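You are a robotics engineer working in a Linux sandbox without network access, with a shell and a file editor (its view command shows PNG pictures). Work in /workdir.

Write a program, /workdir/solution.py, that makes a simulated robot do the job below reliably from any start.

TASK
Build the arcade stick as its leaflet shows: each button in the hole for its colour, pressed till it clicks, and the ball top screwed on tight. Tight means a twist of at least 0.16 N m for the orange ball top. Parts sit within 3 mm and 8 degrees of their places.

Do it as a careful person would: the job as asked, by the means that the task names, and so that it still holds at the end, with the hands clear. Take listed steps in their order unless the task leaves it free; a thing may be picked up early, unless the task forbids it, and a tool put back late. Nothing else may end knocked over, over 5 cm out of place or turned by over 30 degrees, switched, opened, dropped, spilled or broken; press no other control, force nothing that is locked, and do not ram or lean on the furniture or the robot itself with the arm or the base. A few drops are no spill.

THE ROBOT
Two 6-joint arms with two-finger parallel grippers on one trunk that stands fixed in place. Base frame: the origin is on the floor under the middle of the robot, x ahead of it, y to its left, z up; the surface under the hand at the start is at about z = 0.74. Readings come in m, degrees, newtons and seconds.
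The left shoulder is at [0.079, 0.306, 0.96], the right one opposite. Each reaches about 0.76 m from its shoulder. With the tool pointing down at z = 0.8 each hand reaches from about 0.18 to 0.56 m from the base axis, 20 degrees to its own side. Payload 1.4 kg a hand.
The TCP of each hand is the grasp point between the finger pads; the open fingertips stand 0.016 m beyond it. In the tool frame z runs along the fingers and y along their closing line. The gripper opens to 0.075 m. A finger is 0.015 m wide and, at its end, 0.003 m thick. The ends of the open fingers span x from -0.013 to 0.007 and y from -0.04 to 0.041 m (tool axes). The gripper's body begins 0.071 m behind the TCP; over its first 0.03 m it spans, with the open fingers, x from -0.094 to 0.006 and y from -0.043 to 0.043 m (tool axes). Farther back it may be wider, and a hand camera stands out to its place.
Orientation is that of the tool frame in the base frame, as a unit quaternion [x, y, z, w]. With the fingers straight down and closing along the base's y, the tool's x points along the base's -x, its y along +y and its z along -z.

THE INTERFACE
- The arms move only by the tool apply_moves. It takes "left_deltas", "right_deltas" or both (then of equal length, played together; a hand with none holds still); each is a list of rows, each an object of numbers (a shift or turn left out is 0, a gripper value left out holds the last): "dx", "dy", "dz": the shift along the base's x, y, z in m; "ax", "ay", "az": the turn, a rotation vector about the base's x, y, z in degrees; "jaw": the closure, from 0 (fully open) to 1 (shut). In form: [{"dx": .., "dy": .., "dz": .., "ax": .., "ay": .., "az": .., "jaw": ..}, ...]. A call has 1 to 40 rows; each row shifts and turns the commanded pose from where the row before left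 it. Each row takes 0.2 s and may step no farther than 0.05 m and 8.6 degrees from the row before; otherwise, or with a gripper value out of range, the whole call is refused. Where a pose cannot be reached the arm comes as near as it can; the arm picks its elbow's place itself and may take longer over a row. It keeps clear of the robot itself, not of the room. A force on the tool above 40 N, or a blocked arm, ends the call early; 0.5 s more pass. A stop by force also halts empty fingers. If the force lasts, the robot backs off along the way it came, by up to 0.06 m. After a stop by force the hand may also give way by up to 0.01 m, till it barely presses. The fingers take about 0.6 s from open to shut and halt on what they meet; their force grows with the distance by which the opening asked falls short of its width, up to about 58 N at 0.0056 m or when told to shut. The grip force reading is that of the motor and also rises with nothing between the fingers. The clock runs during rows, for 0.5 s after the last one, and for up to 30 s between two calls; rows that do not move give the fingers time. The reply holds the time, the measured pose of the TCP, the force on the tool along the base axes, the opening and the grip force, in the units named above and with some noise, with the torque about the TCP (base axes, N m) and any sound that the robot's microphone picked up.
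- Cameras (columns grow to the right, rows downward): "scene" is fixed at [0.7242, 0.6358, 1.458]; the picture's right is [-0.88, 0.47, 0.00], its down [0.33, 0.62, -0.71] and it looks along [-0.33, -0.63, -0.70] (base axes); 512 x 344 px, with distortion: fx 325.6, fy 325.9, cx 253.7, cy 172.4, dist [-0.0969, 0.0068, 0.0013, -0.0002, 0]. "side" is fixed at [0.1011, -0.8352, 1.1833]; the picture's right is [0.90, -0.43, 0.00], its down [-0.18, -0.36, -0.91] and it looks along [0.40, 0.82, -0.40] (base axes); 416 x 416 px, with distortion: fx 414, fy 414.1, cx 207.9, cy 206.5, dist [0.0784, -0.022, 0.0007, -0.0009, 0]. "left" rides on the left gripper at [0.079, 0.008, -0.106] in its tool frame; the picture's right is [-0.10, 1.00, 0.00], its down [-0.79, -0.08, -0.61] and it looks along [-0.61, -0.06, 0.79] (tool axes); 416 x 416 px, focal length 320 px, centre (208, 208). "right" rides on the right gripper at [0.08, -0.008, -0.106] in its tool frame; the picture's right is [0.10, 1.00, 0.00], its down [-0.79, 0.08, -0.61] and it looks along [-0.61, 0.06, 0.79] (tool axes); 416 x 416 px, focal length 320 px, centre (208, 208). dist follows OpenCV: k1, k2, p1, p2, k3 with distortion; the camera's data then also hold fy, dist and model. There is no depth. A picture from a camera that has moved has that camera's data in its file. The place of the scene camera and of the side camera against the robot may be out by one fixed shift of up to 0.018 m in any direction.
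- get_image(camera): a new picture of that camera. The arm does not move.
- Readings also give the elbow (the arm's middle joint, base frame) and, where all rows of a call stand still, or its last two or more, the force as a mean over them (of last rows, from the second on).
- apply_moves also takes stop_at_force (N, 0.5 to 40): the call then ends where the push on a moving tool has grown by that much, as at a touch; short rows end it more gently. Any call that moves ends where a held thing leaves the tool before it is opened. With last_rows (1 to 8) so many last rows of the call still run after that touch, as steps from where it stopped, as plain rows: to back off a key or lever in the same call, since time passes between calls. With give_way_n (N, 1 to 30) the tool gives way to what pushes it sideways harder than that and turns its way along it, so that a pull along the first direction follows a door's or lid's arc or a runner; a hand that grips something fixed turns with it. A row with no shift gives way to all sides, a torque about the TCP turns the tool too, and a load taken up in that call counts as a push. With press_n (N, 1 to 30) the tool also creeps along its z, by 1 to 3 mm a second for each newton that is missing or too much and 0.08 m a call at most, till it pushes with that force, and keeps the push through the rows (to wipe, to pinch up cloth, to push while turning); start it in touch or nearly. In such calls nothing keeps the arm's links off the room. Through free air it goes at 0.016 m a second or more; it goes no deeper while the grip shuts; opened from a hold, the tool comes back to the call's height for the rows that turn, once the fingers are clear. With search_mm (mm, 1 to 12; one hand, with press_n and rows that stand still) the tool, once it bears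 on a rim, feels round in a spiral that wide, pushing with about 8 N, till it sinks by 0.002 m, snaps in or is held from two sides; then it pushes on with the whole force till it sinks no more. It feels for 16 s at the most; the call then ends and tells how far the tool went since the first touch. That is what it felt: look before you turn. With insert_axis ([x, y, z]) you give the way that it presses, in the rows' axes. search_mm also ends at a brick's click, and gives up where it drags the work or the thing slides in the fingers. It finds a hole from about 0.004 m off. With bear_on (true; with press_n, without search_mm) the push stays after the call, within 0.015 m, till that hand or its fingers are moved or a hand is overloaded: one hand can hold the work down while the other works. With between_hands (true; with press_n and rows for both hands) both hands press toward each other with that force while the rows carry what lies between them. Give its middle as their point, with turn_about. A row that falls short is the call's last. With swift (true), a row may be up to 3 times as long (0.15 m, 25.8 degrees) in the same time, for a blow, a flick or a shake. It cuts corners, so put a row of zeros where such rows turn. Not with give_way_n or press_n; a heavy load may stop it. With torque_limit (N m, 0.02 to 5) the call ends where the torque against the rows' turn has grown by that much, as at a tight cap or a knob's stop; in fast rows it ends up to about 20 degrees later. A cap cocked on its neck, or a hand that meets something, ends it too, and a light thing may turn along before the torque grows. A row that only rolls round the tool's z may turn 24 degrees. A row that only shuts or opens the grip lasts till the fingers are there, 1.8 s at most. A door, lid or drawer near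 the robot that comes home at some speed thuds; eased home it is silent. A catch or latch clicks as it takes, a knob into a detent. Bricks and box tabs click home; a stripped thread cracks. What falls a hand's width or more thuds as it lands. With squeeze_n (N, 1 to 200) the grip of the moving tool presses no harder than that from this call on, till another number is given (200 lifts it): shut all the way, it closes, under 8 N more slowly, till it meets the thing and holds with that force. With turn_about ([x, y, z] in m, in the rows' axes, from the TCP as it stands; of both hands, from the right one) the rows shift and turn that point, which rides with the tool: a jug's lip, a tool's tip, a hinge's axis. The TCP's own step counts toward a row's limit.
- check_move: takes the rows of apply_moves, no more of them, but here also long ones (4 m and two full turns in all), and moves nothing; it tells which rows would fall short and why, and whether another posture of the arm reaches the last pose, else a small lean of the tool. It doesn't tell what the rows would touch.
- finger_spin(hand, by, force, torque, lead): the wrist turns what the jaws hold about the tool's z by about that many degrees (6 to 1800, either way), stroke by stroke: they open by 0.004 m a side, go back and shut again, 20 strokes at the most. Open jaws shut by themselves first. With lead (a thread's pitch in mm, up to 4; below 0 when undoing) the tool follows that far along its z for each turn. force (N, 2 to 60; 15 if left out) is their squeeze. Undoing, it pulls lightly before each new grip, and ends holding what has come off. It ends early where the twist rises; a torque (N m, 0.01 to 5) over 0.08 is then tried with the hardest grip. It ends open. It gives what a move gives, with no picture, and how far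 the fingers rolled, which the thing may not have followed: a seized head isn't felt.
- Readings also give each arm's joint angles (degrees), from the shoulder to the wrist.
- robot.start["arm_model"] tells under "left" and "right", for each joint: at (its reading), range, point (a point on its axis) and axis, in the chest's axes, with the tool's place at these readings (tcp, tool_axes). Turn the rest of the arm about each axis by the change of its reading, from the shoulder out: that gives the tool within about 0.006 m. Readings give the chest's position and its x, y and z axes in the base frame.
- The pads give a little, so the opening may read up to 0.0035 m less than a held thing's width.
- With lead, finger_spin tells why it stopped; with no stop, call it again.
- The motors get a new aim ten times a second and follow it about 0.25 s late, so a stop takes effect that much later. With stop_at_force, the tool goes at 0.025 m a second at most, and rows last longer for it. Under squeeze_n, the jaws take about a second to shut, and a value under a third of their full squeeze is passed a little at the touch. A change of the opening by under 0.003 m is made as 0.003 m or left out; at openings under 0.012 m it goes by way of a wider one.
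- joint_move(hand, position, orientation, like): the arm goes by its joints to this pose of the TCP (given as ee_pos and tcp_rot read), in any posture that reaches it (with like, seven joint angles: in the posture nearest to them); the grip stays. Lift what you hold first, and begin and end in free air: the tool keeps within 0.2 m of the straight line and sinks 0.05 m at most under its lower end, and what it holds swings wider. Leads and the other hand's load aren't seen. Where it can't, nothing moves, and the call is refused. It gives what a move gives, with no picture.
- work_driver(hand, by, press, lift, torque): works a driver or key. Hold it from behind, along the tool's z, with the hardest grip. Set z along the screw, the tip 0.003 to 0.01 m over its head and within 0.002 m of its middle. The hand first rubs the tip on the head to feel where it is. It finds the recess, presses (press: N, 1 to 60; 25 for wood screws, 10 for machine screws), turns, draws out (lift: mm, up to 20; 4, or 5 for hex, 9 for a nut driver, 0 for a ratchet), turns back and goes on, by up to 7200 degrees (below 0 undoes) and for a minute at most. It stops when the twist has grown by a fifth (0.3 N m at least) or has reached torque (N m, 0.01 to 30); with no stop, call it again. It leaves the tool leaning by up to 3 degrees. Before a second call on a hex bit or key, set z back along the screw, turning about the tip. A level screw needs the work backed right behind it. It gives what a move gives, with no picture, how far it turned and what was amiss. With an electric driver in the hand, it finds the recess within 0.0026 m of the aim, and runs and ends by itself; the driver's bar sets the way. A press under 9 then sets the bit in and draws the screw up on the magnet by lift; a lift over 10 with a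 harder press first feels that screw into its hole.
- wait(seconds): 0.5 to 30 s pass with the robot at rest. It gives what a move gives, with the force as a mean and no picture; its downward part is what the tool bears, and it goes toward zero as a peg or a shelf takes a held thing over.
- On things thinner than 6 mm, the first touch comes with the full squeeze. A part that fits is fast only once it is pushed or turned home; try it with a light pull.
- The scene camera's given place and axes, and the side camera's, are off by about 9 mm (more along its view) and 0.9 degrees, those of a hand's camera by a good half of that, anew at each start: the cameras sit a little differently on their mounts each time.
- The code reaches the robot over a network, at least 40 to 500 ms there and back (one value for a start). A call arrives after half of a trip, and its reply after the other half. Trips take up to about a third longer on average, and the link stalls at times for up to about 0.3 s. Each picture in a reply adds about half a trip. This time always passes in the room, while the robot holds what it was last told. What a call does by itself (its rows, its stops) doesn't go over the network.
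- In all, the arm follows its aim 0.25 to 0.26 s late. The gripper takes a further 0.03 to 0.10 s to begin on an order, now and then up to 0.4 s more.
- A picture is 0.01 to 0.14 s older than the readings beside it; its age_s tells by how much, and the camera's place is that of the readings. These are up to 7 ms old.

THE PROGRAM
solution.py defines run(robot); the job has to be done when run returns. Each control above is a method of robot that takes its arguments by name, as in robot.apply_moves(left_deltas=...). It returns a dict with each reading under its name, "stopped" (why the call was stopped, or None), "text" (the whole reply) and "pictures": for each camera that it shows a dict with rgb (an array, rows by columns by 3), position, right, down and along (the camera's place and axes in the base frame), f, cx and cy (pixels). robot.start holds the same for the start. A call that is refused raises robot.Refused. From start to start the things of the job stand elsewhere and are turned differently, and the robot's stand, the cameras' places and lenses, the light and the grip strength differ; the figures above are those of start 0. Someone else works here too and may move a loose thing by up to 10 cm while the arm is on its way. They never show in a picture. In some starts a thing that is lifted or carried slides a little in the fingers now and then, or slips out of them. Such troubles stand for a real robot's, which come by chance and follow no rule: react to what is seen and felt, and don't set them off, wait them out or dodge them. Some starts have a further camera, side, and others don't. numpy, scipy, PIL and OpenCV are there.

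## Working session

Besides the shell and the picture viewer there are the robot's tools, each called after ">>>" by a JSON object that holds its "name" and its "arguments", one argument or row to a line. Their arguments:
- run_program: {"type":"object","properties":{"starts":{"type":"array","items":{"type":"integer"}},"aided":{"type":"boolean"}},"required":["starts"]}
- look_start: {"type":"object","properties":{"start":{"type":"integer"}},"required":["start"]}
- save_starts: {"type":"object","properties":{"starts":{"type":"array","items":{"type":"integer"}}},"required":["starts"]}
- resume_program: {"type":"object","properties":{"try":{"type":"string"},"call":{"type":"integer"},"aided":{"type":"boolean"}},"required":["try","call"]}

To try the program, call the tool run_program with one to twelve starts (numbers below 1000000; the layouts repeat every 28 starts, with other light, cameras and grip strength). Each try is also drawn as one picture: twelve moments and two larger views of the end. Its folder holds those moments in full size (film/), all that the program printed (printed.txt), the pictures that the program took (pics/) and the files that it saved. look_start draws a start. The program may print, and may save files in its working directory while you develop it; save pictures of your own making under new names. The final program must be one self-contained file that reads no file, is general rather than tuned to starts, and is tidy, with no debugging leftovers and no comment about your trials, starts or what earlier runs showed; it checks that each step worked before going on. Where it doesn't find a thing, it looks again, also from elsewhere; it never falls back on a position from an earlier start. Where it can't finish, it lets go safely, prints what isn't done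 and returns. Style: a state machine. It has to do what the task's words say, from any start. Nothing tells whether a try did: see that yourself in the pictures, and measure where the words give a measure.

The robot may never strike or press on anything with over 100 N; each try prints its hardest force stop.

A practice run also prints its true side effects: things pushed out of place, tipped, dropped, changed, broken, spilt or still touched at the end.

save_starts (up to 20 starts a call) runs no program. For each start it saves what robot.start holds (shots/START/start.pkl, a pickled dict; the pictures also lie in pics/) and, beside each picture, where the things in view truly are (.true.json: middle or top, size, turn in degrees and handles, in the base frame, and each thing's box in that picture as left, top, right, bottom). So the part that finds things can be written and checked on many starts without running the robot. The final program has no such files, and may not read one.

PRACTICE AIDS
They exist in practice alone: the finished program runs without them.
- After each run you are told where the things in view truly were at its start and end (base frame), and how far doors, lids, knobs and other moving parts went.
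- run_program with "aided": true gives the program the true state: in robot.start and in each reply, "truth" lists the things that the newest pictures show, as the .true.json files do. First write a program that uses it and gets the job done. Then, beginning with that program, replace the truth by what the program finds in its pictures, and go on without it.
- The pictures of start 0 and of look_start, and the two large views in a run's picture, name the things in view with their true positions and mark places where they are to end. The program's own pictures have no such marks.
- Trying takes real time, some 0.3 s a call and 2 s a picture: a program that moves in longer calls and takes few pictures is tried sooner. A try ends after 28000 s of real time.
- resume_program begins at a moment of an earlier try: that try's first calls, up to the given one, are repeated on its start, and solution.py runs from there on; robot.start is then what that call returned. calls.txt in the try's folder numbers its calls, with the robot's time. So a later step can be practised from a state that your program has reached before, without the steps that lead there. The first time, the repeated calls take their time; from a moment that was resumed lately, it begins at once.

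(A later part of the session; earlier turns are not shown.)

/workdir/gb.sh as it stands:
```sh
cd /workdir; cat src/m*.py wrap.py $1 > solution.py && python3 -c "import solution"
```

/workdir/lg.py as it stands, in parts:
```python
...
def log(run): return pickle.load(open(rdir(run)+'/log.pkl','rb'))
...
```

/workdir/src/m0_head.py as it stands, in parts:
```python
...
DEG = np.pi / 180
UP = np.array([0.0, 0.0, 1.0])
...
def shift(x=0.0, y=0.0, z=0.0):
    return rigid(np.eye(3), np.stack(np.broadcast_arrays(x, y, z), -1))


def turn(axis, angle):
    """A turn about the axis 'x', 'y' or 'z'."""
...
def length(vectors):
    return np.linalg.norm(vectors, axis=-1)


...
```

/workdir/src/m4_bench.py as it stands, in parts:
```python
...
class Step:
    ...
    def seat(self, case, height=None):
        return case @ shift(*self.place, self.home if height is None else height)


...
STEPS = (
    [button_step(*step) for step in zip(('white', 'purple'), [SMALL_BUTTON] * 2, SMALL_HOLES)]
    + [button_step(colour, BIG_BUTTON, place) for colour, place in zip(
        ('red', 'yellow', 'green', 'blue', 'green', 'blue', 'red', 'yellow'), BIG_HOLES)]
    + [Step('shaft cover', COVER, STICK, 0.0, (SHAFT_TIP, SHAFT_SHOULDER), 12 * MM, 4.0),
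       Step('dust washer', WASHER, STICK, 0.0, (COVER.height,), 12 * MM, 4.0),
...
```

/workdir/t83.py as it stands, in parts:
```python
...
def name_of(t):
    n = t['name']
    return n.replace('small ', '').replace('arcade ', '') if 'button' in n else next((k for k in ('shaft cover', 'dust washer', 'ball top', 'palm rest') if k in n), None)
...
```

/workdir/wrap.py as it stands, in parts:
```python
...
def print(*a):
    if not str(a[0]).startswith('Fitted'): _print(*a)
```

```bash
cd /workdir && cat wrap.py g2.py; cat src/m4_bench.py; grep -n "STEPS" -A22 src/m2b_parts.py | head -120
```

```text
import pickle, time, traceback, io, os
np.set_printoptions(precision=2, suppress=True, linewidth=170)
mm = lambda d: (np.array(d) * 1e3).round(1)
class Logged:
    def __init__(s, robot): s.r = robot; s.start = robot.start; s.Refused = robot.Refused; s.log = [('start', None, robot.start)]; s.off = 0
    def __getattr__(s, n):
        def f(**k):
            try: r = getattr(s.r, n)(**k)
            except s.Refused as e: s.log.append((n, k, {'text': 'REFUSED ' + str(e)})); raise
            s.log.append((n, k, dict(r, pictures={c: {a: b for a, b in p.items() if a != 'rgb'} for c, p in r.get('pictures', {}).items()}))); return r
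        return f
    def n(s): return len(s.log) - 1 + s.off
    def dump(s): pickle.dump(s.log, open('log.pkl', 'wb'))
def name_of(t):
    n = t['name']
    return n.replace('small ', '').replace('arcade ', '') if 'button' in n else next((k for k in ('shaft cover', 'dust washer', 'ball top', 'palm rest') if k in n), None)
SHARED = STEPS + [BIG_BUTTON, SMALL_BUTTON, COVER, WASHER, BALL, REST, BIG_BUTTON.head, SMALL_BUTTON.head, BOARD]
class Pk(pickle.Pickler):
    def persistent_id(s, o):
        if isinstance(o, Link): return 'link'
        if isinstance(o, type) and o.__module__ == Link.__module__: return o.__name__
        if isinstance(o, (Step, Shape)): return next(k for k, x in enumerate(SHARED) if x is o)
class Up(pickle.Unpickler):
    def persistent_load(s, k): return s.link if k == 'link' else globals()[k] if isinstance(k, str) else SHARED[k]
def freeze(o): f = io.BytesIO(); Pk(f).dump(o); return f.getvalue()
def thaw(b, link): u = Up(io.BytesIO(b)); u.link = link; return u.load()
FITS, TRACE, SNAPS = [], [], {}
def note(*a): TRACE.append('%d %s' % (ROBOT.n(), ' '.join(map(str, a))))
_look = Hand.look
def look(s): v = _look(s); v.n = ROBOT.n(); return v
Hand.look = look
_fit_part = fit_part
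def fit_part(view, shape, guess, draws=30, blur=np.zeros((6, 0))):
    f = _fit_part(view, shape, guess, draws, blur)
    if STATE not in ('take_stock',): FITS.append(dict(i=getattr(view, 'n', 0), side=view.arm.side, state=STATE, pose=view.pose, tool=view.tool, opening=view.opening, shape=next(k for k, x in enumerate(SHARED) if x is shape), guess=(guess.pose, guess.doubt), blur=blur, draws=draws, fit=f.pose, doubt=f.doubt, seen=f.seen, score=f.score, surprise=f.surprise))
    return f
STATE = ''
_has = has_colour
def has_colour(view, points, colour, bg):
    r = _has(view, points, colour, bg)
    inside = cv2.fillConvexPoly(0 * view.hidden, cv2.convexHull(np.int32(view.project(points))), 1); around = cv2.dilate(inside, np.ones((25, 25))) - inside
    inside, around = (view.rgb[mask > view.hidden] for mask in (inside, around))
    if len(inside) and len(around): logs = np.log(np.median(inside, 0) + 8); note('   colour', colour, r, (logs[::2] - logs[1]).round(2), '%.2f' % (logs.mean() - np.log(np.percentile(around, 30) + 8)))
    return r
_follow = Arm.follow
def follow(s, path, **k):
    r = _follow(s, path, **k)
    if r and 'torque_limit' in k:
        T = ROBOT.get_image(camera='scene').get('truth') or []
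        note('   stop', r[:60], [(t['yaw'], t['foot_top_z'][0]) for t in T if 'ball' in t['name'] or 'case' in t['name']]); YAWS.append([t['yaw'] for t in T if 'ball' in t['name']])
    return r
Arm.follow = follow; YAWS = []
def traced(name):
    f = getattr(Builder, name)
    def g(s):
        global STATE
        STATE = name; n0, t0, k0 = ROBOT.n(), time.time(), len(FITS)
        if name in ('choose', 'secure', 'recover', 'bring', 'plan') or name == 'take_stock':
            d = dict(s.__dict__, views=[]); tr = s.bench.terrain
            if tr is not None:
                if not hasattr(tr, 'key'): tr.key = len(SNAPS); SNAPS['terrain', tr.key] = freeze(tr)
                s.bench.terrain = tr.key
            SNAPS[n0, name] = freeze(d); s.bench.terrain = tr
        out = ''
        try: return f(s)
        except Exception as e: out = 'SETBACK ' + str(e)[:150]; raise
        finally:
            if name == 'plan' and s.transfer and not out: out = '%s cost %.1f lean %.0f %s' % (s.transfer.arm.side, s.transfer.cost, 180 - tilt_of(s.transfer.take) / DEG, 'direct' if s.transfer.spot is None else 'spot')
            if name == 'choose' and s.bench.steps: out = '=== ' + s.step.name + ' ' + out
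            if ROBOT.n() > n0 or out: TRACE.append('%d-%d %s %.0fs %s %s' % (n0, ROBOT.n(), name, time.time() - t0, ' '.join('%.2f/%.1f' % (x['score'], x['surprise']) for x in FITS[k0:][-6:]), out))
    setattr(Builder, name, g)
for n in 'look_around find_case calibrate take_stock choose study plan make_room pick hand_over put_aside bring inspect secure press screw tick_off recover reassess search finish'.split(): traced(n)
def verdict(b):
    T = b.link.call('get_image', camera='scene').get('truth')
    if not T: return 'no truth'
    if 'side' in ROBOT.start['pictures']: T = T + b.link.call('get_image', camera='side')['truth']
    c = next(t for t in T if 'case' in t['name']); case = shift(*c['centre'][:2], 0.796) @ turn('z', c['yaw'] * DEG); bad = []; worst = 0
    for st in STEPS:
        want = st.seat(case)[:3, 3] + st.shape.height / 2 * UP
        L = [(length(t['centre'] - want), t['tilt']) for t in T if name_of(t) == st.name]
        d, tilt = min(L, default=(9, 0))
        if d > 0.0032 or min(tilt, 180 - tilt) > 6: bad.append('%s %.0f/%d' % (st.name, d * 1e3, tilt))
        else: worst = max(worst, d)
    return 'off: %s; worst of the rest %.1f' % (bad, worst * 1e3)
def run(robot):
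    global ROBOT
    R = ROBOT = Logged(robot); t0 = time.time(); b = None
    try:
        b = main(R)
        print('calls', R.n(), 'clock %.0f' % b.link.state['clock'], 'real %.0f' % (time.time() - t0), 'setbacks', dict(b.setbacks), verdict(b), YAWS[-5:])
    finally:
        R.dump(); pickle.dump(FITS, open('fits.pkl', 'wb')); pickle.dump(SNAPS, open('snaps.pkl', 'wb')); open('trace.txt', 'w').write('\n'.join(TRACE) + '\n')
def resumed(R, run, call, name):
    S = pickle.load(open(f'/workdir/runs/{run}/snaps.pkl', 'rb')); first = pickle.load(open(f'/workdir/runs/{run}/log.pkl', 'rb'))[0][2]
    now = R.start; R.start = {**first, **now, 'pictures': first['pictures']}; R.log[0] = ('start', None, R.start); R.off = call
    b = Builder.__new__(Builder); link = Link(R); b.__dict__.update(thaw(S[call, name], link))
    if b.bench.terrain is not None: b.bench.terrain = thaw(S['terrain', b.bench.terrain], link); del b.bench.terrain.key; t = b.bench.terrain; t.bounds = np.r_[MAP_CORNER, TABLE] + np.outer([0, 2 * CELL], t.field.shape)
    if b.bench.rack is not None and b.bench.rack.ndim == 1: b.bench.rack = shift(*b.bench.rack)
    for h in b.hands: h.__dict__.setdefault('target', None); h.arm.__dict__.setdefault('gains', np.ones(3))
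    return b
def go(b, state):
    first = b.look_around
    def once(): del b.look_around; return state
    b.look_around = once; b.run()
_print = print
def print(*a):
    if not str(a[0]).startswith('Fitted'): _print(*a)
def main(R):
    b = Builder(R); b.run(); return b


# ---------------------------------------------------------------------------------------------
# The job, and what is known about the things on the table

@dataclass
class Step:
    """A step of the leaflet. Heights are those of the part's foot above the case's top."""
    name: str
    shape: Shape
    place: np.ndarray
    home: float
    rims: tuple            # the heights at which the part has to slip into or over something
    release: float         # the height at which it is let go
    care: float            # how much a leaning tool is to be avoided
    leeway: float = 0.0    # how far it stays short of home till it is pressed or screwed

    def seat(self, case, height=None):
        return case @ shift(*self.place, self.home if height is None else height)


def button_step(colour, shape, place):
    return Step(f'{colour} button', shape, place, -21 * MM, (0.0,), -10 * MM, 1.0, MM)


SHAFT_TIP, SHAFT_SHOULDER = 42 * MM, 32 * MM
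STEPS = (
    [button_step(*step) for step in zip(('white', 'purple'), [SMALL_BUTTON] * 2, SMALL_HOLES)]
    + [button_step(colour, BIG_BUTTON, place) for colour, place in zip(
        ('red', 'yellow', 'green', 'blue', 'green', 'blue', 'red', 'yellow'), BIG_HOLES)]
    + [Step('shaft cover', COVER, STICK, 0.0, (SHAFT_TIP, SHAFT_SHOULDER), 12 * MM, 4.0),
       Step('dust washer', WASHER, STICK, 0.0, (COVER.height,), 12 * MM, 4.0),
       Step('ball top', BALL, STICK, SHAFT_SHOULDER, (SHAFT_TIP,), 36 * MM, 4.0, 5 * MM),
       Step('palm rest', REST, PEGS.mean(0), 0.0, (6 * MM,), 0.0, 2.0)])
SHAPES = {step.name: step.shape for step in STEPS}


@dataclass(eq=False)
class Part:
    name: str
    shape: Shape
    guess: Guess
    studied: bool = False      # whether it has been looked at from close by where it lies

    @property
    def place(self):
        return carry(self.guess.pose, self.shape.middle[None])[0]


ARM_BASES = np.array([(0.06, 0.3), (0.06, -0.3)])
PLATFORM = block(np.eye(4), (-0.11, -0.43, 0.80), (0.168, 0.43, 0.877))
ROBOT_BODY = ([PLATFORM, drum(shift(-0.08), 0.05, 0.87, 1.6)]
              + [drum(shift(*base), 0.068, 0.87, 1.0) for base in ARM_BASES])


class Bench:
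    """The case, the parts fitted to it, the loose parts and whatever else is in the way."""

    def __init__(self):
        self.case, self.fitted, self.loose = None, [], []
        self.terrain = self.rack = None       # the rack is the washer's pose on its rails

    @property
    def steps(self):
        """The steps that are still to do."""
        return STEPS[len(self.fitted):]

    def missing(self):
        """The names of the parts that are needed and whose places are not known."""
        needed = Counter(step.name for step in self.steps)
        return list((needed - Counter(part.name for part in self.loose)).elements())

    def with_case(self, case):
        other = copy.copy(self)
        other.case = case
        return other

    def on_case(self):
        """Solids of what stands on the case."""
        solids = [drum(self.case @ shift(*STICK), 4.5 * MM, 0, SHAFT_TIP)]
        solids += [drum(self.case @ shift(*peg), 4 * MM, 0, 8 * MM) for peg in PEGS]
        return solids + [solid for step in self.fitted
                         for solid in step.shape.solids(step.seat(self.case))]

    def case_solid(self):
        return block(self.case, np.r_[-CASE_HALF, -CASE_HEIGHT], np.r_[CASE_HALF, 0])

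    def things(self, without=None):
        """Solids of the things of the job."""
        solids = [solid for part in self.loose if part is not without
                  for solid in part.shape.solids(part.guess.pose)]
        return solids if self.case is None else solids + [self.case_solid()] + self.on_case()

    def solids(self, without=None):
        return self.things(without) + ROBOT_BODY + [self.terrain] * (self.terrain is not None)
```

```bash
cd /workdir && cat > t102.py <<'E'
from t83 import *
def one(run):
    try: L=log(run)
    except Exception: return None
    T=[]
    for x in L[-2:]: T+= x[2].get('truth') or []
    if not T: return None
    c=next((t for t in T if 'case' in t['name']),None)
    if c is None: return None
    case=shift(*c['centre'][:2],0.796)@turn('z',c['yaw']*DEG); out={}
    for k,st in enumerate(STEPS):
        want=st.seat(case)[:3,3]+st.shape.height/2*UP
        Ls=[(np.array(t['centre'])-want,t['tilt']) for t in T if name_of(t)==st.name]
        if Ls: out[k]=min(Ls,key=lambda x:length(x[0]))
    return run,out
runs=[os.path.basename(r) for k in ('034','035','038','044','045') for r in sorted(glob.glob('/workdir/runs/%s_*'%k))]
R=[r for r in map(one,runs) if r]
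for k in (0,2,10,11,12,13):
    X=[(r[0][:3]+r[0][9:],)+r[1][k] for r in R if k in r[1] and length(r[1][k][0])<0.008]
    xy=np.array([length(x[1][:2]) for x in X])*1e3; z=np.array([x[1][2] for x in X])*1e3
    print(STEPS[k].name,len(X),'xy',np.percentile(xy,[0,50,90,100]).round(1),'z',np.percentile(z,[0,10,50,90,100]).round(1),'tilt',np.percentile([min(x[2],180-x[2]) for x in X],[50,90,100]))
    print([(x[0],(x[1]*1e3).round(1),x[2]) for x in X if length(x[1])>0.0019])
E
OMP_NUM_THREADS=1 python3 t102.py; grep -n "WASHER =\|COVER =" -A6 src/m2b_parts.py
```

```text
white button 60 xy [0.  0.6 1.3 1.6] z [-0.5 -0.5 -0.5 -0.5 -0.5] tilt [0. 0. 0.]
[]
red button 60 xy [0.  0.5 0.9 1. ] z [-0.5 -0.5 -0.5 -0.5 -0.5] tilt [0. 0. 0.]
[]
shaft cover 52 xy [0.  0.8 1.3 1.8] z [-0.6 -0.6 -0.6 -0.6 -0.6] tilt [0. 0. 0.]
[('03443', array([ 1.5, -1. , -0.6]), 0)]
dust washer 55 xy [0.  1.  1.9 2.9] z [-0.2 -0.2 -0.2 -0.2 -0.2] tilt [0. 0. 0.]
[('03443', array([ 0.5, -2. , -0.2]), 0), ('03554', array([-1. ,  2. , -0.2]), 0), ('03555', array([-2.3,  0.5, -0.2]), 0), ('03891', array([-0. ,  2. , -0.2]), 0), ('044142', array([ 2. ,  0. , -0.2]), 0), ('045153', array([-1.2,  2.7, -0.2]), 0)]
ball top 54 xy [0.  0.5 1.1 1.4] z [0.5 0.5 0.5 0.5 0.5] tilt [0. 0. 0.]
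[]
palm rest 54 xy [0.  1.  1.4 1.7] z [-0.5 -0.5 -0.5 -0.5 -0.5] tilt [0. 0. 0.]
[]
151:COVER = Turned([(7.05, 0), (7.05, 31.2)], grip=23, bore=4.8)
152-COVER.lies = (np.pi / 2,)
153:WASHER = Turned([(21.1, 0), (21.1, 2.5)], grip=1.25, bore=7.8)
154-WASHER.leans = list(itertools.product(range(0, 360, 45), (15, 35)))
155-BALL = Ball(17.5, 15.5)
156-REST = Bar((220, 40, 17), 5)
157-REST.leans = [(0, tilt) for tilt in range(-24, 25, 6)]
158-
159-# The washer comes on a board, lying on two rails that run along the board's x.
```

```bash
cd /workdir && sh gb.sh g2.py
```

```text
(no output)
```

>>> {"name": "run_program", "arguments": {
  "starts": [164,165,166,167,175,177,181,184,187,189,172,178],
  "aided": true
}}

```text
start 164: the program ran to its end; ended at 1610 s after 670 calls; force stops 0; side effects: none; picture: runs/046_start164/film.png
truly, at the start (base frame, m): grey arcade stick case middle [0.512, -0.124, 0.789], turned -93.0 degrees; black shaft cover middle [0.518, 0.265, 0.755], turned -85.0 degrees; white dust washer middle [0.633, 0.125, 0.755], turned -90.0 degrees; wooden palm rest middle [0.308, 0.196, 0.748], turned 142.0 degrees; red arcade button middle [0.674, -0.174, 0.756], turned -40.0 degrees; yellow arcade button middle [0.363, 0.004, 0.756], turned -47.0 degrees; green arcade button middle [0.25, -0.28, 0.756], turned -135.0 degrees; blue arcade button middle [0.562, -0.388, 0.756], turned -127.0 degrees; green arcade button middle [0.664, 0.234, 0.756], turned -90.0 degrees; blue arcade button middle [0.423, -0.442, 0.756], turned 173.0 degrees; red arcade button middle [0.359, -0.329, 0.756], turned 17.0 degrees; yellow arcade button middle [0.713, 0.095, 0.756], turned -149.0 degrees; small white arcade button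 middle [0.427, -0.371, 0.756], turned -147.0 degrees; small purple arcade button middle [0.662, -0.02, 0.756], turned 99.0 degrees; orange ball top middle [0.485, 0.146, 0.756], turned -37.0 degrees; black pickup middle [0.48, -0.59, 0.757], turned -90.0 degrees
truly, at the end (base frame, m): grey arcade stick case middle [0.504, -0.161, 0.789], turned -92.0 degrees; black shaft cover middle [0.523, -0.066, 0.811], turned -113.0 degrees; white dust washer middle [0.522, -0.066, 0.797], turned -129.0 degrees; wooden palm rest middle [0.429, -0.157, 0.804], turned -92.0 degrees; red arcade button middle [0.526, -0.157, 0.791], turned -33.0 degrees; yellow arcade button middle [0.536, -0.198, 0.791], turned 180.0 degrees; green arcade button middle [0.534, -0.239, 0.791], turned 108.0 degrees; blue arcade button middle [0.525, -0.28, 0.791], turned 48.0 degrees; green arcade button middle [0.484, -0.155, 0.791], turned -131.0 degrees; blue arcade button middle [0.494, -0.196, 0.791], turned 167.0 degrees; red arcade button middle [0.493, -0.237, 0.791], turned 51.0 degrees; yellow arcade button middle [0.483, -0.278, 0.791], turned 167.0 degrees; small white arcade button middle [0.586, -0.039, 0.791], turned -103.0 degrees; small purple arcade button middle [0.583, -0.104, 0.791], turned 124.0 degrees; orange ball top middle [0.523, -0.066, 0.845], turned -52.0 degrees; black pickup middle [0.48, -0.59, 0.757], turned -90.0 degrees
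Setback: the hand does not get at the purple button.
Setback: the hand does not get at the purple button.
Setback: the purple button is not in its seat.
Setback: the blue button is not where it was seen.
The arcade stick is built.
calls 668 clock 1610 real 673 setbacks {1: 3, 7: 1} off: []; worst of the rest 1.8 [[-50.0], [-52.0]]

start 165: the program ran to its end; ended at 1987 s after 726 calls; force stops 0; side effects: none; picture: runs/046_start165/film.png
truly, at the start (base frame, m): grey arcade stick case middle [0.501, -0.023, 0.789], turned -92.0 degrees; black shaft cover middle [0.56, 0.188, 0.755], turned -111.0 degrees; white dust washer middle [0.677, 0.224, 0.755], turned -98.0 degrees; wooden palm rest middle [0.39, 0.383, 0.748], turned 95.0 degrees; red arcade button middle [0.681, -0.218, 0.756], turned 4.0 degrees; yellow arcade button middle [0.464, 0.365, 0.756], turned -42.0 degrees; green arcade button middle [0.541, -0.256, 0.756], turned -46.0 degrees; blue arcade button middle [0.687, -0.123, 0.756], turned 12.0 degrees; green arcade button middle [0.324, -0.05, 0.756], turned -84.0 degrees; blue arcade button middle [0.318, -0.18, 0.756], turned 173.0 degrees; red arcade button middle [0.414, -0.269, 0.756], turned 4.0 degrees; yellow arcade button middle [0.351, 0.17, 0.756], turned 47.0 degrees; small white arcade button middle [0.532, -0.373, 0.756], turned 164.0 degrees; small purple arcade button middle [0.55, 0.273, 0.756], turned -124.0 degrees; orange ball top middle [0.666, -0.015, 0.756], turned 51.0 degrees; black pickup middle [0.48, -0.49, 0.757], turned -90.0 degrees
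truly, at the end (base frame, m): grey arcade stick case middle [0.491, -0.014, 0.789], turned -88.0 degrees; black shaft cover middle [0.502, 0.081, 0.811], turned -125.0 degrees; white dust washer middle [0.502, 0.081, 0.797], turned -115.0 degrees; wooden palm rest middle [0.39, 0.383, 0.748], turned 95.0 degrees; red arcade button middle [0.512, -0.008, 0.791], turned -2.0 degrees; yellow arcade button middle [0.479, -0.133, 0.791], turned -94.0 degrees; green arcade button middle [0.47, -0.01, 0.791], turned -12.0 degrees; blue arcade button middle [0.521, -0.131, 0.791], turned 6.0 degrees; green arcade button middle [0.527, -0.09, 0.791], turned 152.0 degrees; blue arcade button middle [0.484, -0.05, 0.791], turned 111.0 degrees; red arcade button middle [0.485, -0.091, 0.791], turned -43.0 degrees; yellow arcade button middle [0.526, -0.049, 0.791], turned 47.0 degrees; small white arcade button middle [0.563, 0.114, 0.791], turned -151.0 degrees; small purple arcade button middle [0.565, 0.049, 0.791], turned -144.0 degrees; orange ball top middle [0.671, 0.006, 0.756], turned 174.0 degrees; black pickup middle [0.48, -0.49, 0.757], turned -90.0 degrees
Setback: the hand does not get at the red button.
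Setback: the green button is not where it was seen.
Setback: the ball top is not where it was seen.
Setback: the ball top is not where it was seen.
Setback: the ball top is not where it was seen.
Setback: the ball top is not where it was seen.
Setback: the ball top is not where it was seen.
Setback: the ball top is not where it was seen.
Setback: the fingers have missed the ball top.
Setback: the ball top is out of reach.
Setback: the ball top is out of reach.
Setback: the ball top is out of reach.
Not done: ball top, palm rest.
calls 724 clock 1986 real 734 setbacks {2: 1, 4: 1, 12: 10} off: ['ball top 205/0', 'palm rest 404/0']; worst of the rest 1.1 []

start 166: the program ran to its end; ended at 1268 s after 563 calls; force stops 0; side effects: none; picture: runs/046_start166/film.png
truly, at the start (base frame, m): grey arcade stick case middle [0.465, -0.13, 0.789], turned -90.0 degrees; black shaft cover middle [0.321, -0.03, 0.755], turned 96.0 degrees; white dust washer middle [0.545, 0.15, 0.755], turned -92.0 degrees; wooden palm rest middle [0.526, 0.337, 0.748], turned -148.0 degrees; red arcade button middle [0.273, -0.182, 0.756], turned -26.0 degrees; yellow arcade button middle [0.678, 0.154, 0.756], turned -58.0 degrees; green arcade button middle [0.496, -0.341, 0.756], turned 151.0 degrees; blue arcade button middle [0.207, -0.208, 0.756], turned 172.0 degrees; green arcade button middle [0.269, 0.15, 0.756], turned 151.0 degrees; blue arcade button middle [0.635, -0.257, 0.756], turned -101.0 degrees; red arcade button middle [0.576, -0.478, 0.756], turned 97.0 degrees; yellow arcade button middle [0.423, 0.194, 0.756], turned 13.0 degrees; small white arcade button middle [0.437, -0.39, 0.756], turned -99.0 degrees; orange ball top middle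 [0.602, 0.017, 0.756], turned 174.0 degrees; lever parts board middle [0.517, 0.151, 0.747], turned -92.0 degrees; black pickup middle [0.43, -0.59, 0.757], turned -90.0 degrees
truly, at the end (base frame, m): grey arcade stick case middle [0.454, -0.144, 0.789], turned -86.0 degrees; black shaft cover middle [0.462, -0.048, 0.811], turned 64.0 degrees; white dust washer middle [0.462, -0.048, 0.797], turned -130.0 degrees; wooden palm rest middle [0.38, -0.149, 0.804], turned 94.0 degrees; red arcade button middle [0.475, -0.138, 0.791], turned 36.0 degrees; yellow arcade button middle [0.49, -0.178, 0.791], turned -87.0 degrees; green arcade button middle [0.493, -0.219, 0.791], turned -136.0 degrees; blue arcade button middle [0.448, -0.181, 0.791], turned 113.0 degrees; green arcade button middle [0.434, -0.141, 0.791], turned 116.0 degrees; blue arcade button middle [0.488, -0.26, 0.791], turned -75.0 degrees; red arcade button middle [0.451, -0.222, 0.791], turned 164.0 degrees; yellow arcade button middle [0.446, -0.263, 0.791], turned -25.0 degrees; small white arcade button middle [0.522, -0.014, 0.791], turned -50.0 degrees; small purple arcade button middle [0.527, -0.079, 0.791], turned 168.0 degrees; orange ball top middle [0.462, -0.048, 0.845], turned 149.0 degrees; black pickup middle [0.43, -0.59, 0.757], turned -90.0 degrees
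The arcade stick is built.
calls 561 clock 1268 real 569 setbacks {} off: []; worst of the rest 0.9 [[148.0], [149.0], [149.0]]

start 167: the program did not end by itself; ended at 343 s after 159 calls; force stops 0; side effects: none; picture: runs/046_start167/film.png
truly, at the start (base frame, m): grey arcade stick case middle [0.529, -0.186, 0.789], turned 86.0 degrees; black shaft cover middle [0.389, 0.081, 0.755], turned 125.0 degrees; white dust washer middle [0.61, 0.089, 0.755], turned -87.0 degrees; wooden palm rest middle [0.479, 0.277, 0.748], turned 172.0 degrees; red arcade button middle [0.259, -0.35, 0.756], turned -15.0 degrees; yellow arcade button middle [0.263, 0.066, 0.756], turned 171.0 degrees; green arcade button middle [0.671, -0.418, 0.756], turned -58.0 degrees; blue arcade button middle [0.334, -0.233, 0.756], turned -176.0 degrees; green arcade button middle [0.32, 0.078, 0.756], turned 110.0 degrees; blue arcade button middle [0.473, -0.445, 0.756], turned -152.0 degrees; red arcade button middle [0.329, -0.163, 0.756], turned 161.0 degrees; yellow arcade button middle [0.297, 0.144, 0.756], turned 173.0 degrees; small white arcade button middle [0.392, -0.411, 0.756], turned -116.0 degrees; small purple arcade button middle [0.379, -0.107, 0.756], turned -38.0 degrees; orange ball top middle [0.376, -0.003, 0.756], turned -118.0 degrees; black pickup middle [0.43, -0.59, 0.757], turned -90.0 degrees
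truly, at the end (base frame, m): grey arcade stick case middle [0.529, -0.186, 0.789], turned 86.0 degrees; black shaft cover middle [0.389, 0.081, 0.755], turned 125.0 degrees; white dust washer middle [0.61, 0.089, 0.755], turned -87.0 degrees; wooden palm rest middle [0.479, 0.277, 0.748], turned 172.0 degrees; red arcade button middle [0.259, -0.35, 0.756], turned -15.0 degrees; yellow arcade button middle [0.263, 0.066, 0.756], turned 171.0 degrees; green arcade button middle [0.671, -0.418, 0.756], turned -58.0 degrees; blue arcade button middle [0.334, -0.233, 0.756], turned -176.0 degrees; green arcade button middle [0.32, 0.078, 0.756], turned 110.0 degrees; blue arcade button middle [0.473, -0.445, 0.756], turned -152.0 degrees; red arcade button middle [0.329, -0.163, 0.756], turned 161.0 degrees; yellow arcade button middle [0.297, 0.144, 0.756], turned 173.0 degrees; small white arcade button middle [0.444, -0.306, 0.791], turned -102.0 degrees; small purple arcade button middle [0.448, -0.241, 0.791], turned -85.0 degrees; orange ball top middle [0.376, -0.003, 0.756], turned -118.0 degrees; arcade stick leaflet middle [0.769, -0.073, 0.873], turned -94.0 degrees
Setback: the purple button is not where it was seen.

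start 175: the program ran to its end; ended at 1453 s after 612 calls; force stops 0; side effects: none; picture: runs/046_start175/film.png
truly, at the start (base frame, m): grey arcade stick case middle [0.465, -0.03, 0.789], turned -90.0 degrees; black shaft cover middle [0.58, 0.318, 0.747], turned -166.0 degrees; white dust washer middle [0.616, 0.241, 0.755], turned -81.0 degrees; wooden palm rest middle [0.282, 0.257, 0.748], turned -86.0 degrees; red arcade button middle [0.307, -0.122, 0.756], turned 150.0 degrees; yellow arcade button middle [0.295, 0.08, 0.756], turned -13.0 degrees; green arcade button middle [0.572, -0.258, 0.756], turned -62.0 degrees; blue arcade button middle [0.361, -0.346, 0.756], turned -136.0 degrees; green arcade button middle [0.505, 0.358, 0.756], turned -104.0 degrees; blue arcade button middle [0.632, -0.165, 0.756], turned 131.0 degrees; red arcade button middle [0.48, -0.36, 0.756], turned 30.0 degrees; yellow arcade button middle [0.427, 0.403, 0.756], turned -173.0 degrees; small white arcade button middle [0.394, -0.26, 0.756], turned 23.0 degrees; small purple arcade button middle [0.637, -0.092, 0.756], turned -64.0 degrees; orange ball top middle [0.61, -0.009, 0.756], turned -3.0 degrees; black pickup middle [0.43, -0.49, 0.757], turned -90.0 degrees
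truly, at the end (base frame, m): grey arcade stick case middle [0.441, -0.037, 0.789], turned -81.0 degrees; black shaft cover middle [0.441, 0.06, 0.811], turned 99.0 degrees; white dust washer middle [0.441, 0.06, 0.797], turned 71.0 degrees; wooden palm rest middle [0.367, -0.049, 0.804], turned -81.0 degrees; red arcade button middle [0.462, -0.029, 0.791], turned 153.0 degrees; yellow arcade button middle [0.48, -0.067, 0.791], turned 57.0 degrees; green arcade button middle [0.486, -0.108, 0.791], turned -9.0 degrees; blue arcade button middle [0.438, -0.074, 0.791], turned -152.0 degrees; green arcade button middle [0.42, -0.035, 0.791], turned 124.0 degrees; blue arcade button middle [0.485, -0.15, 0.791], turned 154.0 degrees; red arcade button middle [0.445, -0.114, 0.791], turned 6.0 degrees; yellow arcade button middle [0.443, -0.156, 0.791], turned 129.0 degrees; small white arcade button middle [0.497, 0.098, 0.791], turned 61.0 degrees; small purple arcade button middle [0.507, 0.034, 0.791], turned -59.0 degrees; orange ball top middle [0.441, 0.059, 0.845], turned 25.0 degrees; black pickup middle [0.43, -0.49, 0.757], turned -90.0 degrees
Setback: the palm rest is not where it was seen.
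The arcade stick is built.
calls 610 clock 1452 real 647 setbacks {13: 1} off: []; worst of the rest 1.1 [[24.0], [24.0], [25.0]]

start 177: the program ran to its end; ended at 1372 s after 583 calls; force stops 0; side effects: none; picture: runs/046_start177/film.png
truly, at the start (base frame, m): grey arcade stick case middle [0.515, -0.08, 0.789], turned -90.0 degrees; black shaft cover middle [0.493, 0.109, 0.755], turned 47.0 degrees; white dust washer middle [0.638, 0.173, 0.755], turned -104.0 degrees; wooden palm rest middle [0.57, 0.356, 0.748], turned 170.0 degrees; red arcade button middle [0.303, -0.357, 0.756], turned -168.0 degrees; yellow arcade button middle [0.363, 0.137, 0.756], turned 125.0 degrees; green arcade button middle [0.772, -0.265, 0.756], turned -127.0 degrees; blue arcade button middle [0.687, -0.208, 0.756], turned 122.0 degrees; green arcade button middle [0.462, 0.164, 0.756], turned 80.0 degrees; blue arcade button middle [0.369, -0.09, 0.756], turned -107.0 degrees; red arcade button middle [0.538, -0.268, 0.756], turned -83.0 degrees; yellow arcade button middle [0.367, 0.01, 0.756], turned -99.0 degrees; small white arcade button middle [0.565, -0.355, 0.756], turned 153.0 degrees; small purple arcade button middle [0.313, -0.117, 0.756], turned 176.0 degrees; orange ball top middle [0.667, -0.013, 0.756], turned -91.0 degrees; black pickup middle [0.48, -0.54, 0.757], turned -90.0 degrees
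truly, at the end (base frame, m): grey arcade stick case middle [0.492, -0.072, 0.789], turned -81.0 degrees; black shaft cover middle [0.492, 0.024, 0.811], turned -175.0 degrees; white dust washer middle [0.492, 0.024, 0.797], turned -123.0 degrees; wooden palm rest middle [0.419, -0.083, 0.804], turned 99.0 degrees; red arcade button middle [0.496, -0.149, 0.791], turned -102.0 degrees; yellow arcade button middle [0.495, -0.191, 0.791], turned 110.0 degrees; green arcade button middle [0.538, -0.143, 0.791], turned -82.0 degrees; blue arcade button middle [0.536, -0.184, 0.791], turned 125.0 degrees; green arcade button middle [0.472, -0.07, 0.791], turned 71.0 degrees; blue arcade button middle [0.49, -0.109, 0.791], turned 82.0 degrees; red arcade button middle [0.513, -0.064, 0.791], turned 142.0 degrees; yellow arcade button middle [0.531, -0.102, 0.791], turned -57.0 degrees; small white arcade button middle [0.549, 0.063, 0.791], turned -158.0 degrees; small purple arcade button middle [0.559, -0.001, 0.791], turned 162.0 degrees; orange ball top middle [0.493, 0.024, 0.845], turned -178.0 degrees; black pickup middle [0.48, -0.54, 0.757], turned -90.0 degrees
The arcade stick is built.
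calls 581 clock 1371 real 612 setbacks {} off: []; worst of the rest 1.2 [[-178.0], [-178.0]]

start 181: the program ran to its end; ended at 1665 s after 730 calls; force stops 0; side effects: none; picture: runs/046_start181/film.png
truly, at the start (base frame, m): grey arcade stick case middle [0.472, -0.093, 0.789], turned 4.0 degrees; black shaft cover middle [0.729, 0.115, 0.755], turned -16.0 degrees; white dust washer middle [0.633, 0.125, 0.755], turned -90.0 degrees; wooden palm rest middle [0.4, 0.278, 0.748], turned -30.0 degrees; red arcade button middle [0.539, -0.372, 0.756], turned 5.0 degrees; yellow arcade button middle [0.313, 0.086, 0.756], turned 127.0 degrees; green arcade button middle [0.313, -0.297, 0.756], turned 116.0 degrees; blue arcade button middle [0.628, -0.362, 0.756], turned 119.0 degrees; green arcade button middle [0.679, -0.193, 0.756], turned -56.0 degrees; blue arcade button middle [0.379, -0.258, 0.756], turned 56.0 degrees; red arcade button middle [0.387, -0.481, 0.756], turned -31.0 degrees; yellow arcade button middle [0.673, 0.003, 0.756], turned 164.0 degrees; small white arcade button middle [0.308, -0.362, 0.756], turned -108.0 degrees; small purple arcade button middle [0.425, 0.058, 0.756], turned 36.0 degrees; orange ball top middle [0.733, 0.195, 0.756], turned 14.0 degrees
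truly, at the end (base frame, m): grey arcade stick case middle [0.451, -0.098, 0.789], turned 6.0 degrees; black shaft cover middle [0.355, -0.092, 0.811], turned -54.0 degrees; white dust washer middle [0.354, -0.092, 0.797], turned -142.0 degrees; wooden palm rest middle [0.459, -0.171, 0.804], turned 6.0 degrees; red arcade button middle [0.444, -0.076, 0.791], turned 28.0 degrees; yellow arcade button middle [0.57, -0.102, 0.791], turned 84.0 degrees; green arcade button middle [0.448, -0.118, 0.791], turned 165.0 degrees; blue arcade button middle [0.488, -0.102, 0.791], turned 134.0 degrees; green arcade button middle [0.525, -0.056, 0.791], turned -38.0 degrees; blue arcade button middle [0.566, -0.06, 0.791], turned 59.0 degrees; red arcade button middle [0.529, -0.098, 0.791], turned 47.0 degrees; yellow arcade button middle [0.484, -0.06, 0.791], turned 124.0 degrees; small white arcade button middle [0.32, -0.033, 0.791], turned -128.0 degrees; small purple arcade button middle [0.384, -0.027, 0.791], turned 48.0 degrees; orange ball top middle [0.355, -0.092, 0.845], turned -55.0 degrees; black pickup middle [0.48, -0.59, 0.757], turned -90.0 degrees
Setback: the white button is not where it was seen.
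Setback: the right arm stopped in row 4 (right hand): the arm was blocked; the commanded pose is now the measured one.
Setback: the right arm stopped in row 4 (right hand): the arm was blocked; the commanded pose is now the measured one.
Setback: the hand does not get at the blue button.
Setback: the yellow button is not where it was seen.
The arcade stick is built.
calls 728 clock 1665 real 726 setbacks {0: 1, 3: 2, 7: 1, 9: 1} off: []; worst of the rest 2.1 [[-55.0], [-55.0], [-55.0]]

start 184: the program ran to its end; ended at 1494 s after 583 calls; force stops 0; side effects: none; picture: runs/046_start184/film.png
truly, at the start (base frame, m): grey arcade stick case middle [0.504, 0.02, 0.789], turned 36.0 degrees; black shaft cover middle [0.697, 0.269, 0.755], turned -41.0 degrees; white dust washer middle [0.633, 0.275, 0.755], turned -90.0 degrees; wooden palm rest middle [0.669, 0.504, 0.748], turned -170.0 degrees; red arcade button middle [0.281, -0.307, 0.756], turned 15.0 degrees; yellow arcade button middle [0.607, 0.382, 0.756], turned 23.0 degrees; green arcade button middle [0.323, -0.217, 0.756], turned 153.0 degrees; blue arcade button middle [0.573, -0.281, 0.756], turned 16.0 degrees; green arcade button middle [0.288, 0.362, 0.756], turned 22.0 degrees; blue arcade button middle [0.442, -0.339, 0.756], turned 41.0 degrees; red arcade button middle [0.413, -0.251, 0.756], turned -64.0 degrees; yellow arcade button middle [0.266, 0.163, 0.756], turned 47.0 degrees; small white arcade button middle [0.505, -0.254, 0.756], turned 2.0 degrees; small purple arcade button middle [0.495, 0.391, 0.756], turned -101.0 degrees; orange ball top middle [0.47, 0.248, 0.756], turned 75.0 degrees; black pickup middle [0.48, -0.44, 0.757], turned -90.0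 degrees
truly, at the end (base frame, m): grey arcade stick case middle [0.504, 0.02, 0.789], turned 36.0 degrees; black shaft cover middle [0.418, -0.024, 0.811], turned -101.0 degrees; white dust washer middle [0.418, -0.024, 0.797], turned -129.0 degrees; wooden palm rest middle [0.547, -0.04, 0.804], turned -144.0 degrees; red arcade button middle [0.571, 0.059, 0.791], turned 71.0 degrees; yellow arcade button middle [0.609, 0.077, 0.791], turned -6.0 degrees; green arcade button middle [0.512, 0.001, 0.791], turned 48.0 degrees; blue arcade button middle [0.584, 0.111, 0.791], turned 53.0 degrees; green arcade button middle [0.546, 0.093, 0.791], turned -131.0 degrees; blue arcade button middle [0.538, 0.035, 0.791], turned 59.0 degrees; red arcade button middle [0.487, 0.035, 0.791], turned -35.0 degrees; yellow arcade button middle [0.513, 0.069, 0.791], turned -46.0 degrees; small white arcade button middle [0.358, 0.008, 0.791], turned 39.0 degrees; small purple arcade button middle [0.41, 0.047, 0.791], turned -149.0 degrees; orange ball top middle [0.419, -0.024, 0.845], turned 131.0 degrees; silver pickup middle [0.48, -0.515, 0.757], turned -90.0 degrees
The arcade stick is built.
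calls 581 clock 1493 real 627 setbacks {} off: []; worst of the rest 1.0 [[130.0], [130.0], [131.0]]

start 187: the program ran to its end; ended at 1390 s after 550 calls; force stops 0; side effects: none; picture: runs/046_start187/film.png
truly, at the start (base frame, m): grey arcade stick case middle [0.562, -0.046, 0.789], turned -6.0 degrees; black shaft cover middle [0.677, 0.251, 0.755], turned -147.0 degrees; white dust washer middle [0.707, 0.155, 0.755], turned -89.0 degrees; wooden palm rest middle [0.356, 0.272, 0.748], turned 88.0 degrees; red arcade button middle [0.575, -0.355, 0.756], turned 163.0 degrees; yellow arcade button middle [0.369, 0.104, 0.756], turned -173.0 degrees; green arcade button middle [0.354, -0.099, 0.756], turned -152.0 degrees; blue arcade button middle [0.499, -0.353, 0.756], turned 39.0 degrees; green arcade button middle [0.572, 0.241, 0.756], turned -5.0 degrees; blue arcade button middle [0.434, -0.336, 0.756], turned -58.0 degrees; red arcade button middle [0.705, -0.219, 0.756], turned -60.0 degrees; yellow arcade button middle [0.497, 0.213, 0.756], turned -66.0 degrees; small white arcade button middle [0.34, -0.426, 0.756], turned -128.0 degrees; small purple arcade button middle [0.575, 0.352, 0.756], turned -110.0 degrees; orange ball top middle [0.568, 0.153, 0.756], turned -133.0 degrees; black pickup middle [0.53, -0.54, 0.757], turned -90.0 degrees
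truly, at the end (base frame, m): grey arcade stick case middle [0.562, -0.046, 0.789], turned -6.0 degrees; black shaft cover middle [0.469, -0.022, 0.811], turned -180.0 degrees; white dust washer middle [0.469, -0.022, 0.797], turned -129.0 degrees; wooden palm rest middle [0.554, -0.12, 0.804], turned -6.0 degrees; red arcade button middle [0.638, -0.062, 0.791], turned -161.0 degrees; yellow arcade button middle [0.678, -0.074, 0.791], turned 160.0 degrees; green arcade button middle [0.555, -0.065, 0.791], turned -139.0 degrees; blue arcade button middle [0.682, -0.032, 0.791], turned 69.0 degrees; green arcade button middle [0.642, -0.02, 0.791], turned -29.0 degrees; blue arcade button middle [0.597, -0.057, 0.791], turned -21.0 degrees; red arcade button middle [0.559, -0.023, 0.791], turned -40.0 degrees; yellow arcade button middle [0.601, -0.016, 0.791], turned -85.0 degrees; small white arcade button middle [0.446, 0.044, 0.791], turned 56.0 degrees; small purple arcade button middle [0.51, 0.037, 0.791], turned -146.0 degrees; orange ball top middle [0.469, -0.021, 0.845], turned -141.0 degrees; black pickup middle [0.53, -0.54, 0.757], turned -90.0 degrees
Setback: the white button is not where it was seen.
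The arcade stick is built.
calls 548 clock 1389 real 610 setbacks {0: 1} off: []; worst of the rest 1.0 [[-139.0], [-141.0]]

start 189: the program ran to its end; ended at 1386 s after 616 calls; force stops 0; side effects: none; picture: runs/046_start189/film.png
truly, at the start (base frame, m): grey arcade stick case middle [0.365, 0.374, 0.789], turned -41.0 degrees; black shaft cover middle [0.314, 0.648, 0.755], turned -115.0 degrees; white dust washer middle [0.213, 0.618, 0.755], turned -21.0 degrees; wooden palm rest middle [0.168, 0.795, 0.748], turned 38.0 degrees; red arcade button middle [0.535, 0.258, 0.756], turned -37.0 degrees; yellow arcade button middle [0.158, 0.465, 0.756], turned -17.0 degrees; green arcade button middle [0.234, 0.234, 0.756], turned -64.0 degrees; blue arcade button middle [0.432, 0.117, 0.756], turned -94.0 degrees; green arcade button middle [-0.02, 0.569, 0.756], turned -46.0 degrees; blue arcade button middle [0.479, 0.474, 0.756], turned -63.0 degrees; red arcade button middle [0.599, 0.296, 0.756], turned -5.0 degrees; yellow arcade button middle [0.181, 0.309, 0.756], turned 46.0 degrees; small white arcade button middle [0.519, 0.077, 0.756], turned -131.0 degrees; small purple arcade button middle [0.419, 0.56, 0.756], turned 179.0 degrees; orange ball top middle [0.292, 0.552, 0.757], turned 124.0 degrees; lever parts board middle [0.203, 0.592, 0.747], turned -21.0 degrees
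truly, at the end (base frame, m): grey arcade stick case middle [0.385, 0.383, 0.789], turned -49.0 degrees; black shaft cover middle [0.334, 0.465, 0.811], turned -139.0 degrees; white dust washer middle [0.334, 0.465, 0.797], turned 17.0 degrees; wooden palm rest middle [0.329, 0.335, 0.804], turned -49.0 degrees; red arcade button middle [0.398, 0.402, 0.791], turned -83.0 degrees; yellow arcade button middle [0.45, 0.284, 0.791], turned -167.0 degrees; green arcade button middle [0.461, 0.348, 0.791], turned -1.0 degrees; blue arcade button middle [0.402, 0.351, 0.791], turned -58.0 degrees; green arcade button middle [0.366, 0.374, 0.791], turned -140.0 degrees; blue arcade button middle [0.482, 0.312, 0.791], turned -117.0 degrees; red arcade button middle [0.429, 0.32, 0.791], turned 1.0 degrees; yellow arcade button middle [0.434, 0.379, 0.791], turned 16.0 degrees; small white arcade button middle [0.36, 0.528, 0.791], turned -176.0 degrees; small purple arcade button middle [0.403, 0.479, 0.791], turned 83.0 degrees; orange ball top middle [0.333, 0.465, 0.845], turned 22.0 degrees; lever parts board middle [0.203, 0.592, 0.747], turned -21.0 degrees
Setback: the purple button is not where it was seen.
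Setback: the left arm stopped in row 4 (left hand): the arm was blocked; the commanded pose is now the measured one.
The arcade stick is built.
calls 614 clock 1386 real 702 setbacks {1: 1, 3: 1} off: []; worst of the rest 1.2 [[21.0], [22.0], [22.0]]

start 172: the program ran to its end; ended at 1241 s after 546 calls; force stops 0; side effects: none; picture: runs/046_start172/film.png
truly, at the start (base frame, m): grey arcade stick case middle [0.368, -0.118, 0.789], turned 33.0 degrees; black shaft cover middle [0.446, 0.185, 0.755], turned -31.0 degrees; white dust washer middle [0.583, 0.175, 0.755], turned -90.0 degrees; wooden palm rest middle [0.316, 0.346, 0.748], turned 3.0 degrees; red arcade button middle [0.624, -0.3, 0.756], turned 53.0 degrees; yellow arcade button middle [0.649, 0.146, 0.756], turned 172.0 degrees; green arcade button middle [0.521, -0.363, 0.756], turned -68.0 degrees; blue arcade button middle [0.303, -0.376, 0.756], turned 128.0 degrees; green arcade button middle [0.505, 0.318, 0.756], turned -54.0 degrees; blue arcade button middle [0.427, -0.353, 0.756], turned 79.0 degrees; red arcade button middle [0.633, -0.152, 0.756], turned 35.0 degrees; yellow arcade button middle [0.433, 0.121, 0.756], turned -143.0 degrees; small white arcade button middle [0.369, -0.319, 0.756], turned -41.0 degrees; small purple arcade button middle [0.371, 0.085, 0.756], turned 139.0 degrees; orange ball top middle [0.185, 0.117, 0.756], turned 81.0 degrees; black pickup middle [0.43, -0.54, 0.757], turned -90.0 degrees
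truly, at the end (base frame, m): grey arcade stick case middle [0.368, -0.118, 0.789], turned 33.0 degrees; black shaft cover middle [0.279, -0.157, 0.811], turned 33.0 degrees; white dust washer middle [0.279, -0.157, 0.797], turned -154.0 degrees; wooden palm rest middle [0.407, -0.18, 0.804], turned 33.0 degrees; red arcade button middle [0.437, -0.084, 0.791], turned 46.0 degrees; yellow arcade button middle [0.476, -0.068, 0.791], turned 154.0 degrees; green arcade button middle [0.414, -0.048, 0.791], turned -20.0 degrees; blue arcade button middle [0.402, -0.106, 0.791], turned -140.0 degrees; green arcade button middle [0.374, -0.138, 0.791], turned -107.0 degrees; blue arcade button middle [0.453, -0.033, 0.791], turned 127.0 degrees; red arcade button middle [0.352, -0.103, 0.791], turned 59.0 degrees; yellow arcade button middle [0.38, -0.07, 0.791], turned -67.0 degrees; small white arcade button middle [0.221, -0.121, 0.791], turned 13.0 degrees; small purple arcade button middle [0.276, -0.086, 0.791], turned 80.0 degrees; orange ball top middle [0.279, -0.157, 0.845], turned 114.0 degrees; black pickup middle [0.43, -0.54, 0.757], turned -90.0 degrees
The arcade stick is built.
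calls 544 clock 1240 real 556 setbacks {} off: []; worst of the rest 1.4 [[114.0], [114.0], [114.0]]

start 178: the program did not end by itself; ended at 820 s after 341 calls; force stops 0; side effects: none; picture: runs/046_start178/film.png
truly, at the start (base frame, m): grey arcade stick case middle [0.37, -0.136, 0.789], turned 3.0 degrees; black shaft cover middle [0.562, 0.023, 0.755], turned -62.0 degrees; white dust washer middle [0.538, 0.179, 0.755], turned -93.0 degrees; wooden palm rest middle [0.59, 0.338, 0.748], turned 177.0 degrees; red arcade button middle [0.57, -0.33, 0.756], turned -150.0 degrees; yellow arcade button middle [0.568, -0.041, 0.756], turned 61.0 degrees; green arcade button middle [0.494, -0.29, 0.756], turned 86.0 degrees; blue arcade button middle [0.399, -0.358, 0.756], turned 62.0 degrees; green arcade button middle [0.381, 0.21, 0.756], turned 18.0 degrees; blue arcade button middle [0.367, -0.44, 0.756], turned -42.0 degrees; red arcade button middle [0.619, -0.162, 0.756], turned 104.0 degrees; yellow arcade button middle [0.636, -0.051, 0.756], turned 51.0 degrees; small white arcade button middle [0.343, -0.306, 0.756], turned 105.0 degrees; small purple arcade button middle [0.498, 0.036, 0.756], turned 150.0 degrees; orange ball top middle [0.409, 0.014, 0.756], turned -179.0 degrees; lever parts board middle [0.51, 0.18, 0.747], turned -93.0 degrees
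truly, at the end (base frame, m): grey arcade stick case middle [0.37, -0.136, 0.789], turned 3.0 degrees; black shaft cover middle [0.562, 0.023, 0.755], turned -62.0 degrees; white dust washer middle [0.538, 0.179, 0.755], turned -93.0 degrees; wooden palm rest middle [0.59, 0.338, 0.748], turned 177.0 degrees; red arcade button middle [0.447, -0.139, 0.791], turned -95.0 degrees; yellow arcade button middle [0.404, -0.1, 0.791], turned 65.0 degrees; green arcade button middle [0.445, -0.097, 0.791], turned 107.0 degrees; blue arcade button middle [0.486, -0.103, 0.791], turned 37.0 degrees; green arcade button middle [0.366, -0.156, 0.791], turned -22.0 degrees; blue arcade button middle [0.407, -0.142, 0.791], turned 31.0 degrees; red arcade button middle [0.364, -0.114, 0.791], turned 123.0 degrees; yellow arcade button middle [0.489, -0.145, 0.791], turned 37.0 degrees; small white arcade button middle [0.241, -0.067, 0.791], turned 153.0 degrees; small purple arcade button middle [0.306, -0.063, 0.791], turned 22.0 degrees; orange ball top middle [0.409, 0.014, 0.756], turned -179.0 degrees; lever parts board middle [0.51, 0.18, 0.747], turned -93.0 degrees
```

```bash
cd /workdir; for s in 167 178; do ls runs/046_start$s; cat runs/046_start$s/printed.txt | tail; tail -3 runs/046_start$s/calls.txt; grep -v colour runs/046_start$s/trace.txt | tail -8; done
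```

```text
calls.txt
film
film.png
pics
printed.txt
solution.py
Setback: the purple button is not where it was seen.
157 338.5 s apply_moves
158 341.7 s apply_moves
159 343.4 s apply_moves
calls.txt
film
film.png
pics
printed.txt
solution.py
339 813.7 s get_image
340 819.0 s apply_moves
341 819.3 s get_imagegrep: runs/046_start167/trace.txt: No such file or directory
grep: runs/046_start178/trace.txt: No such file or directory
```

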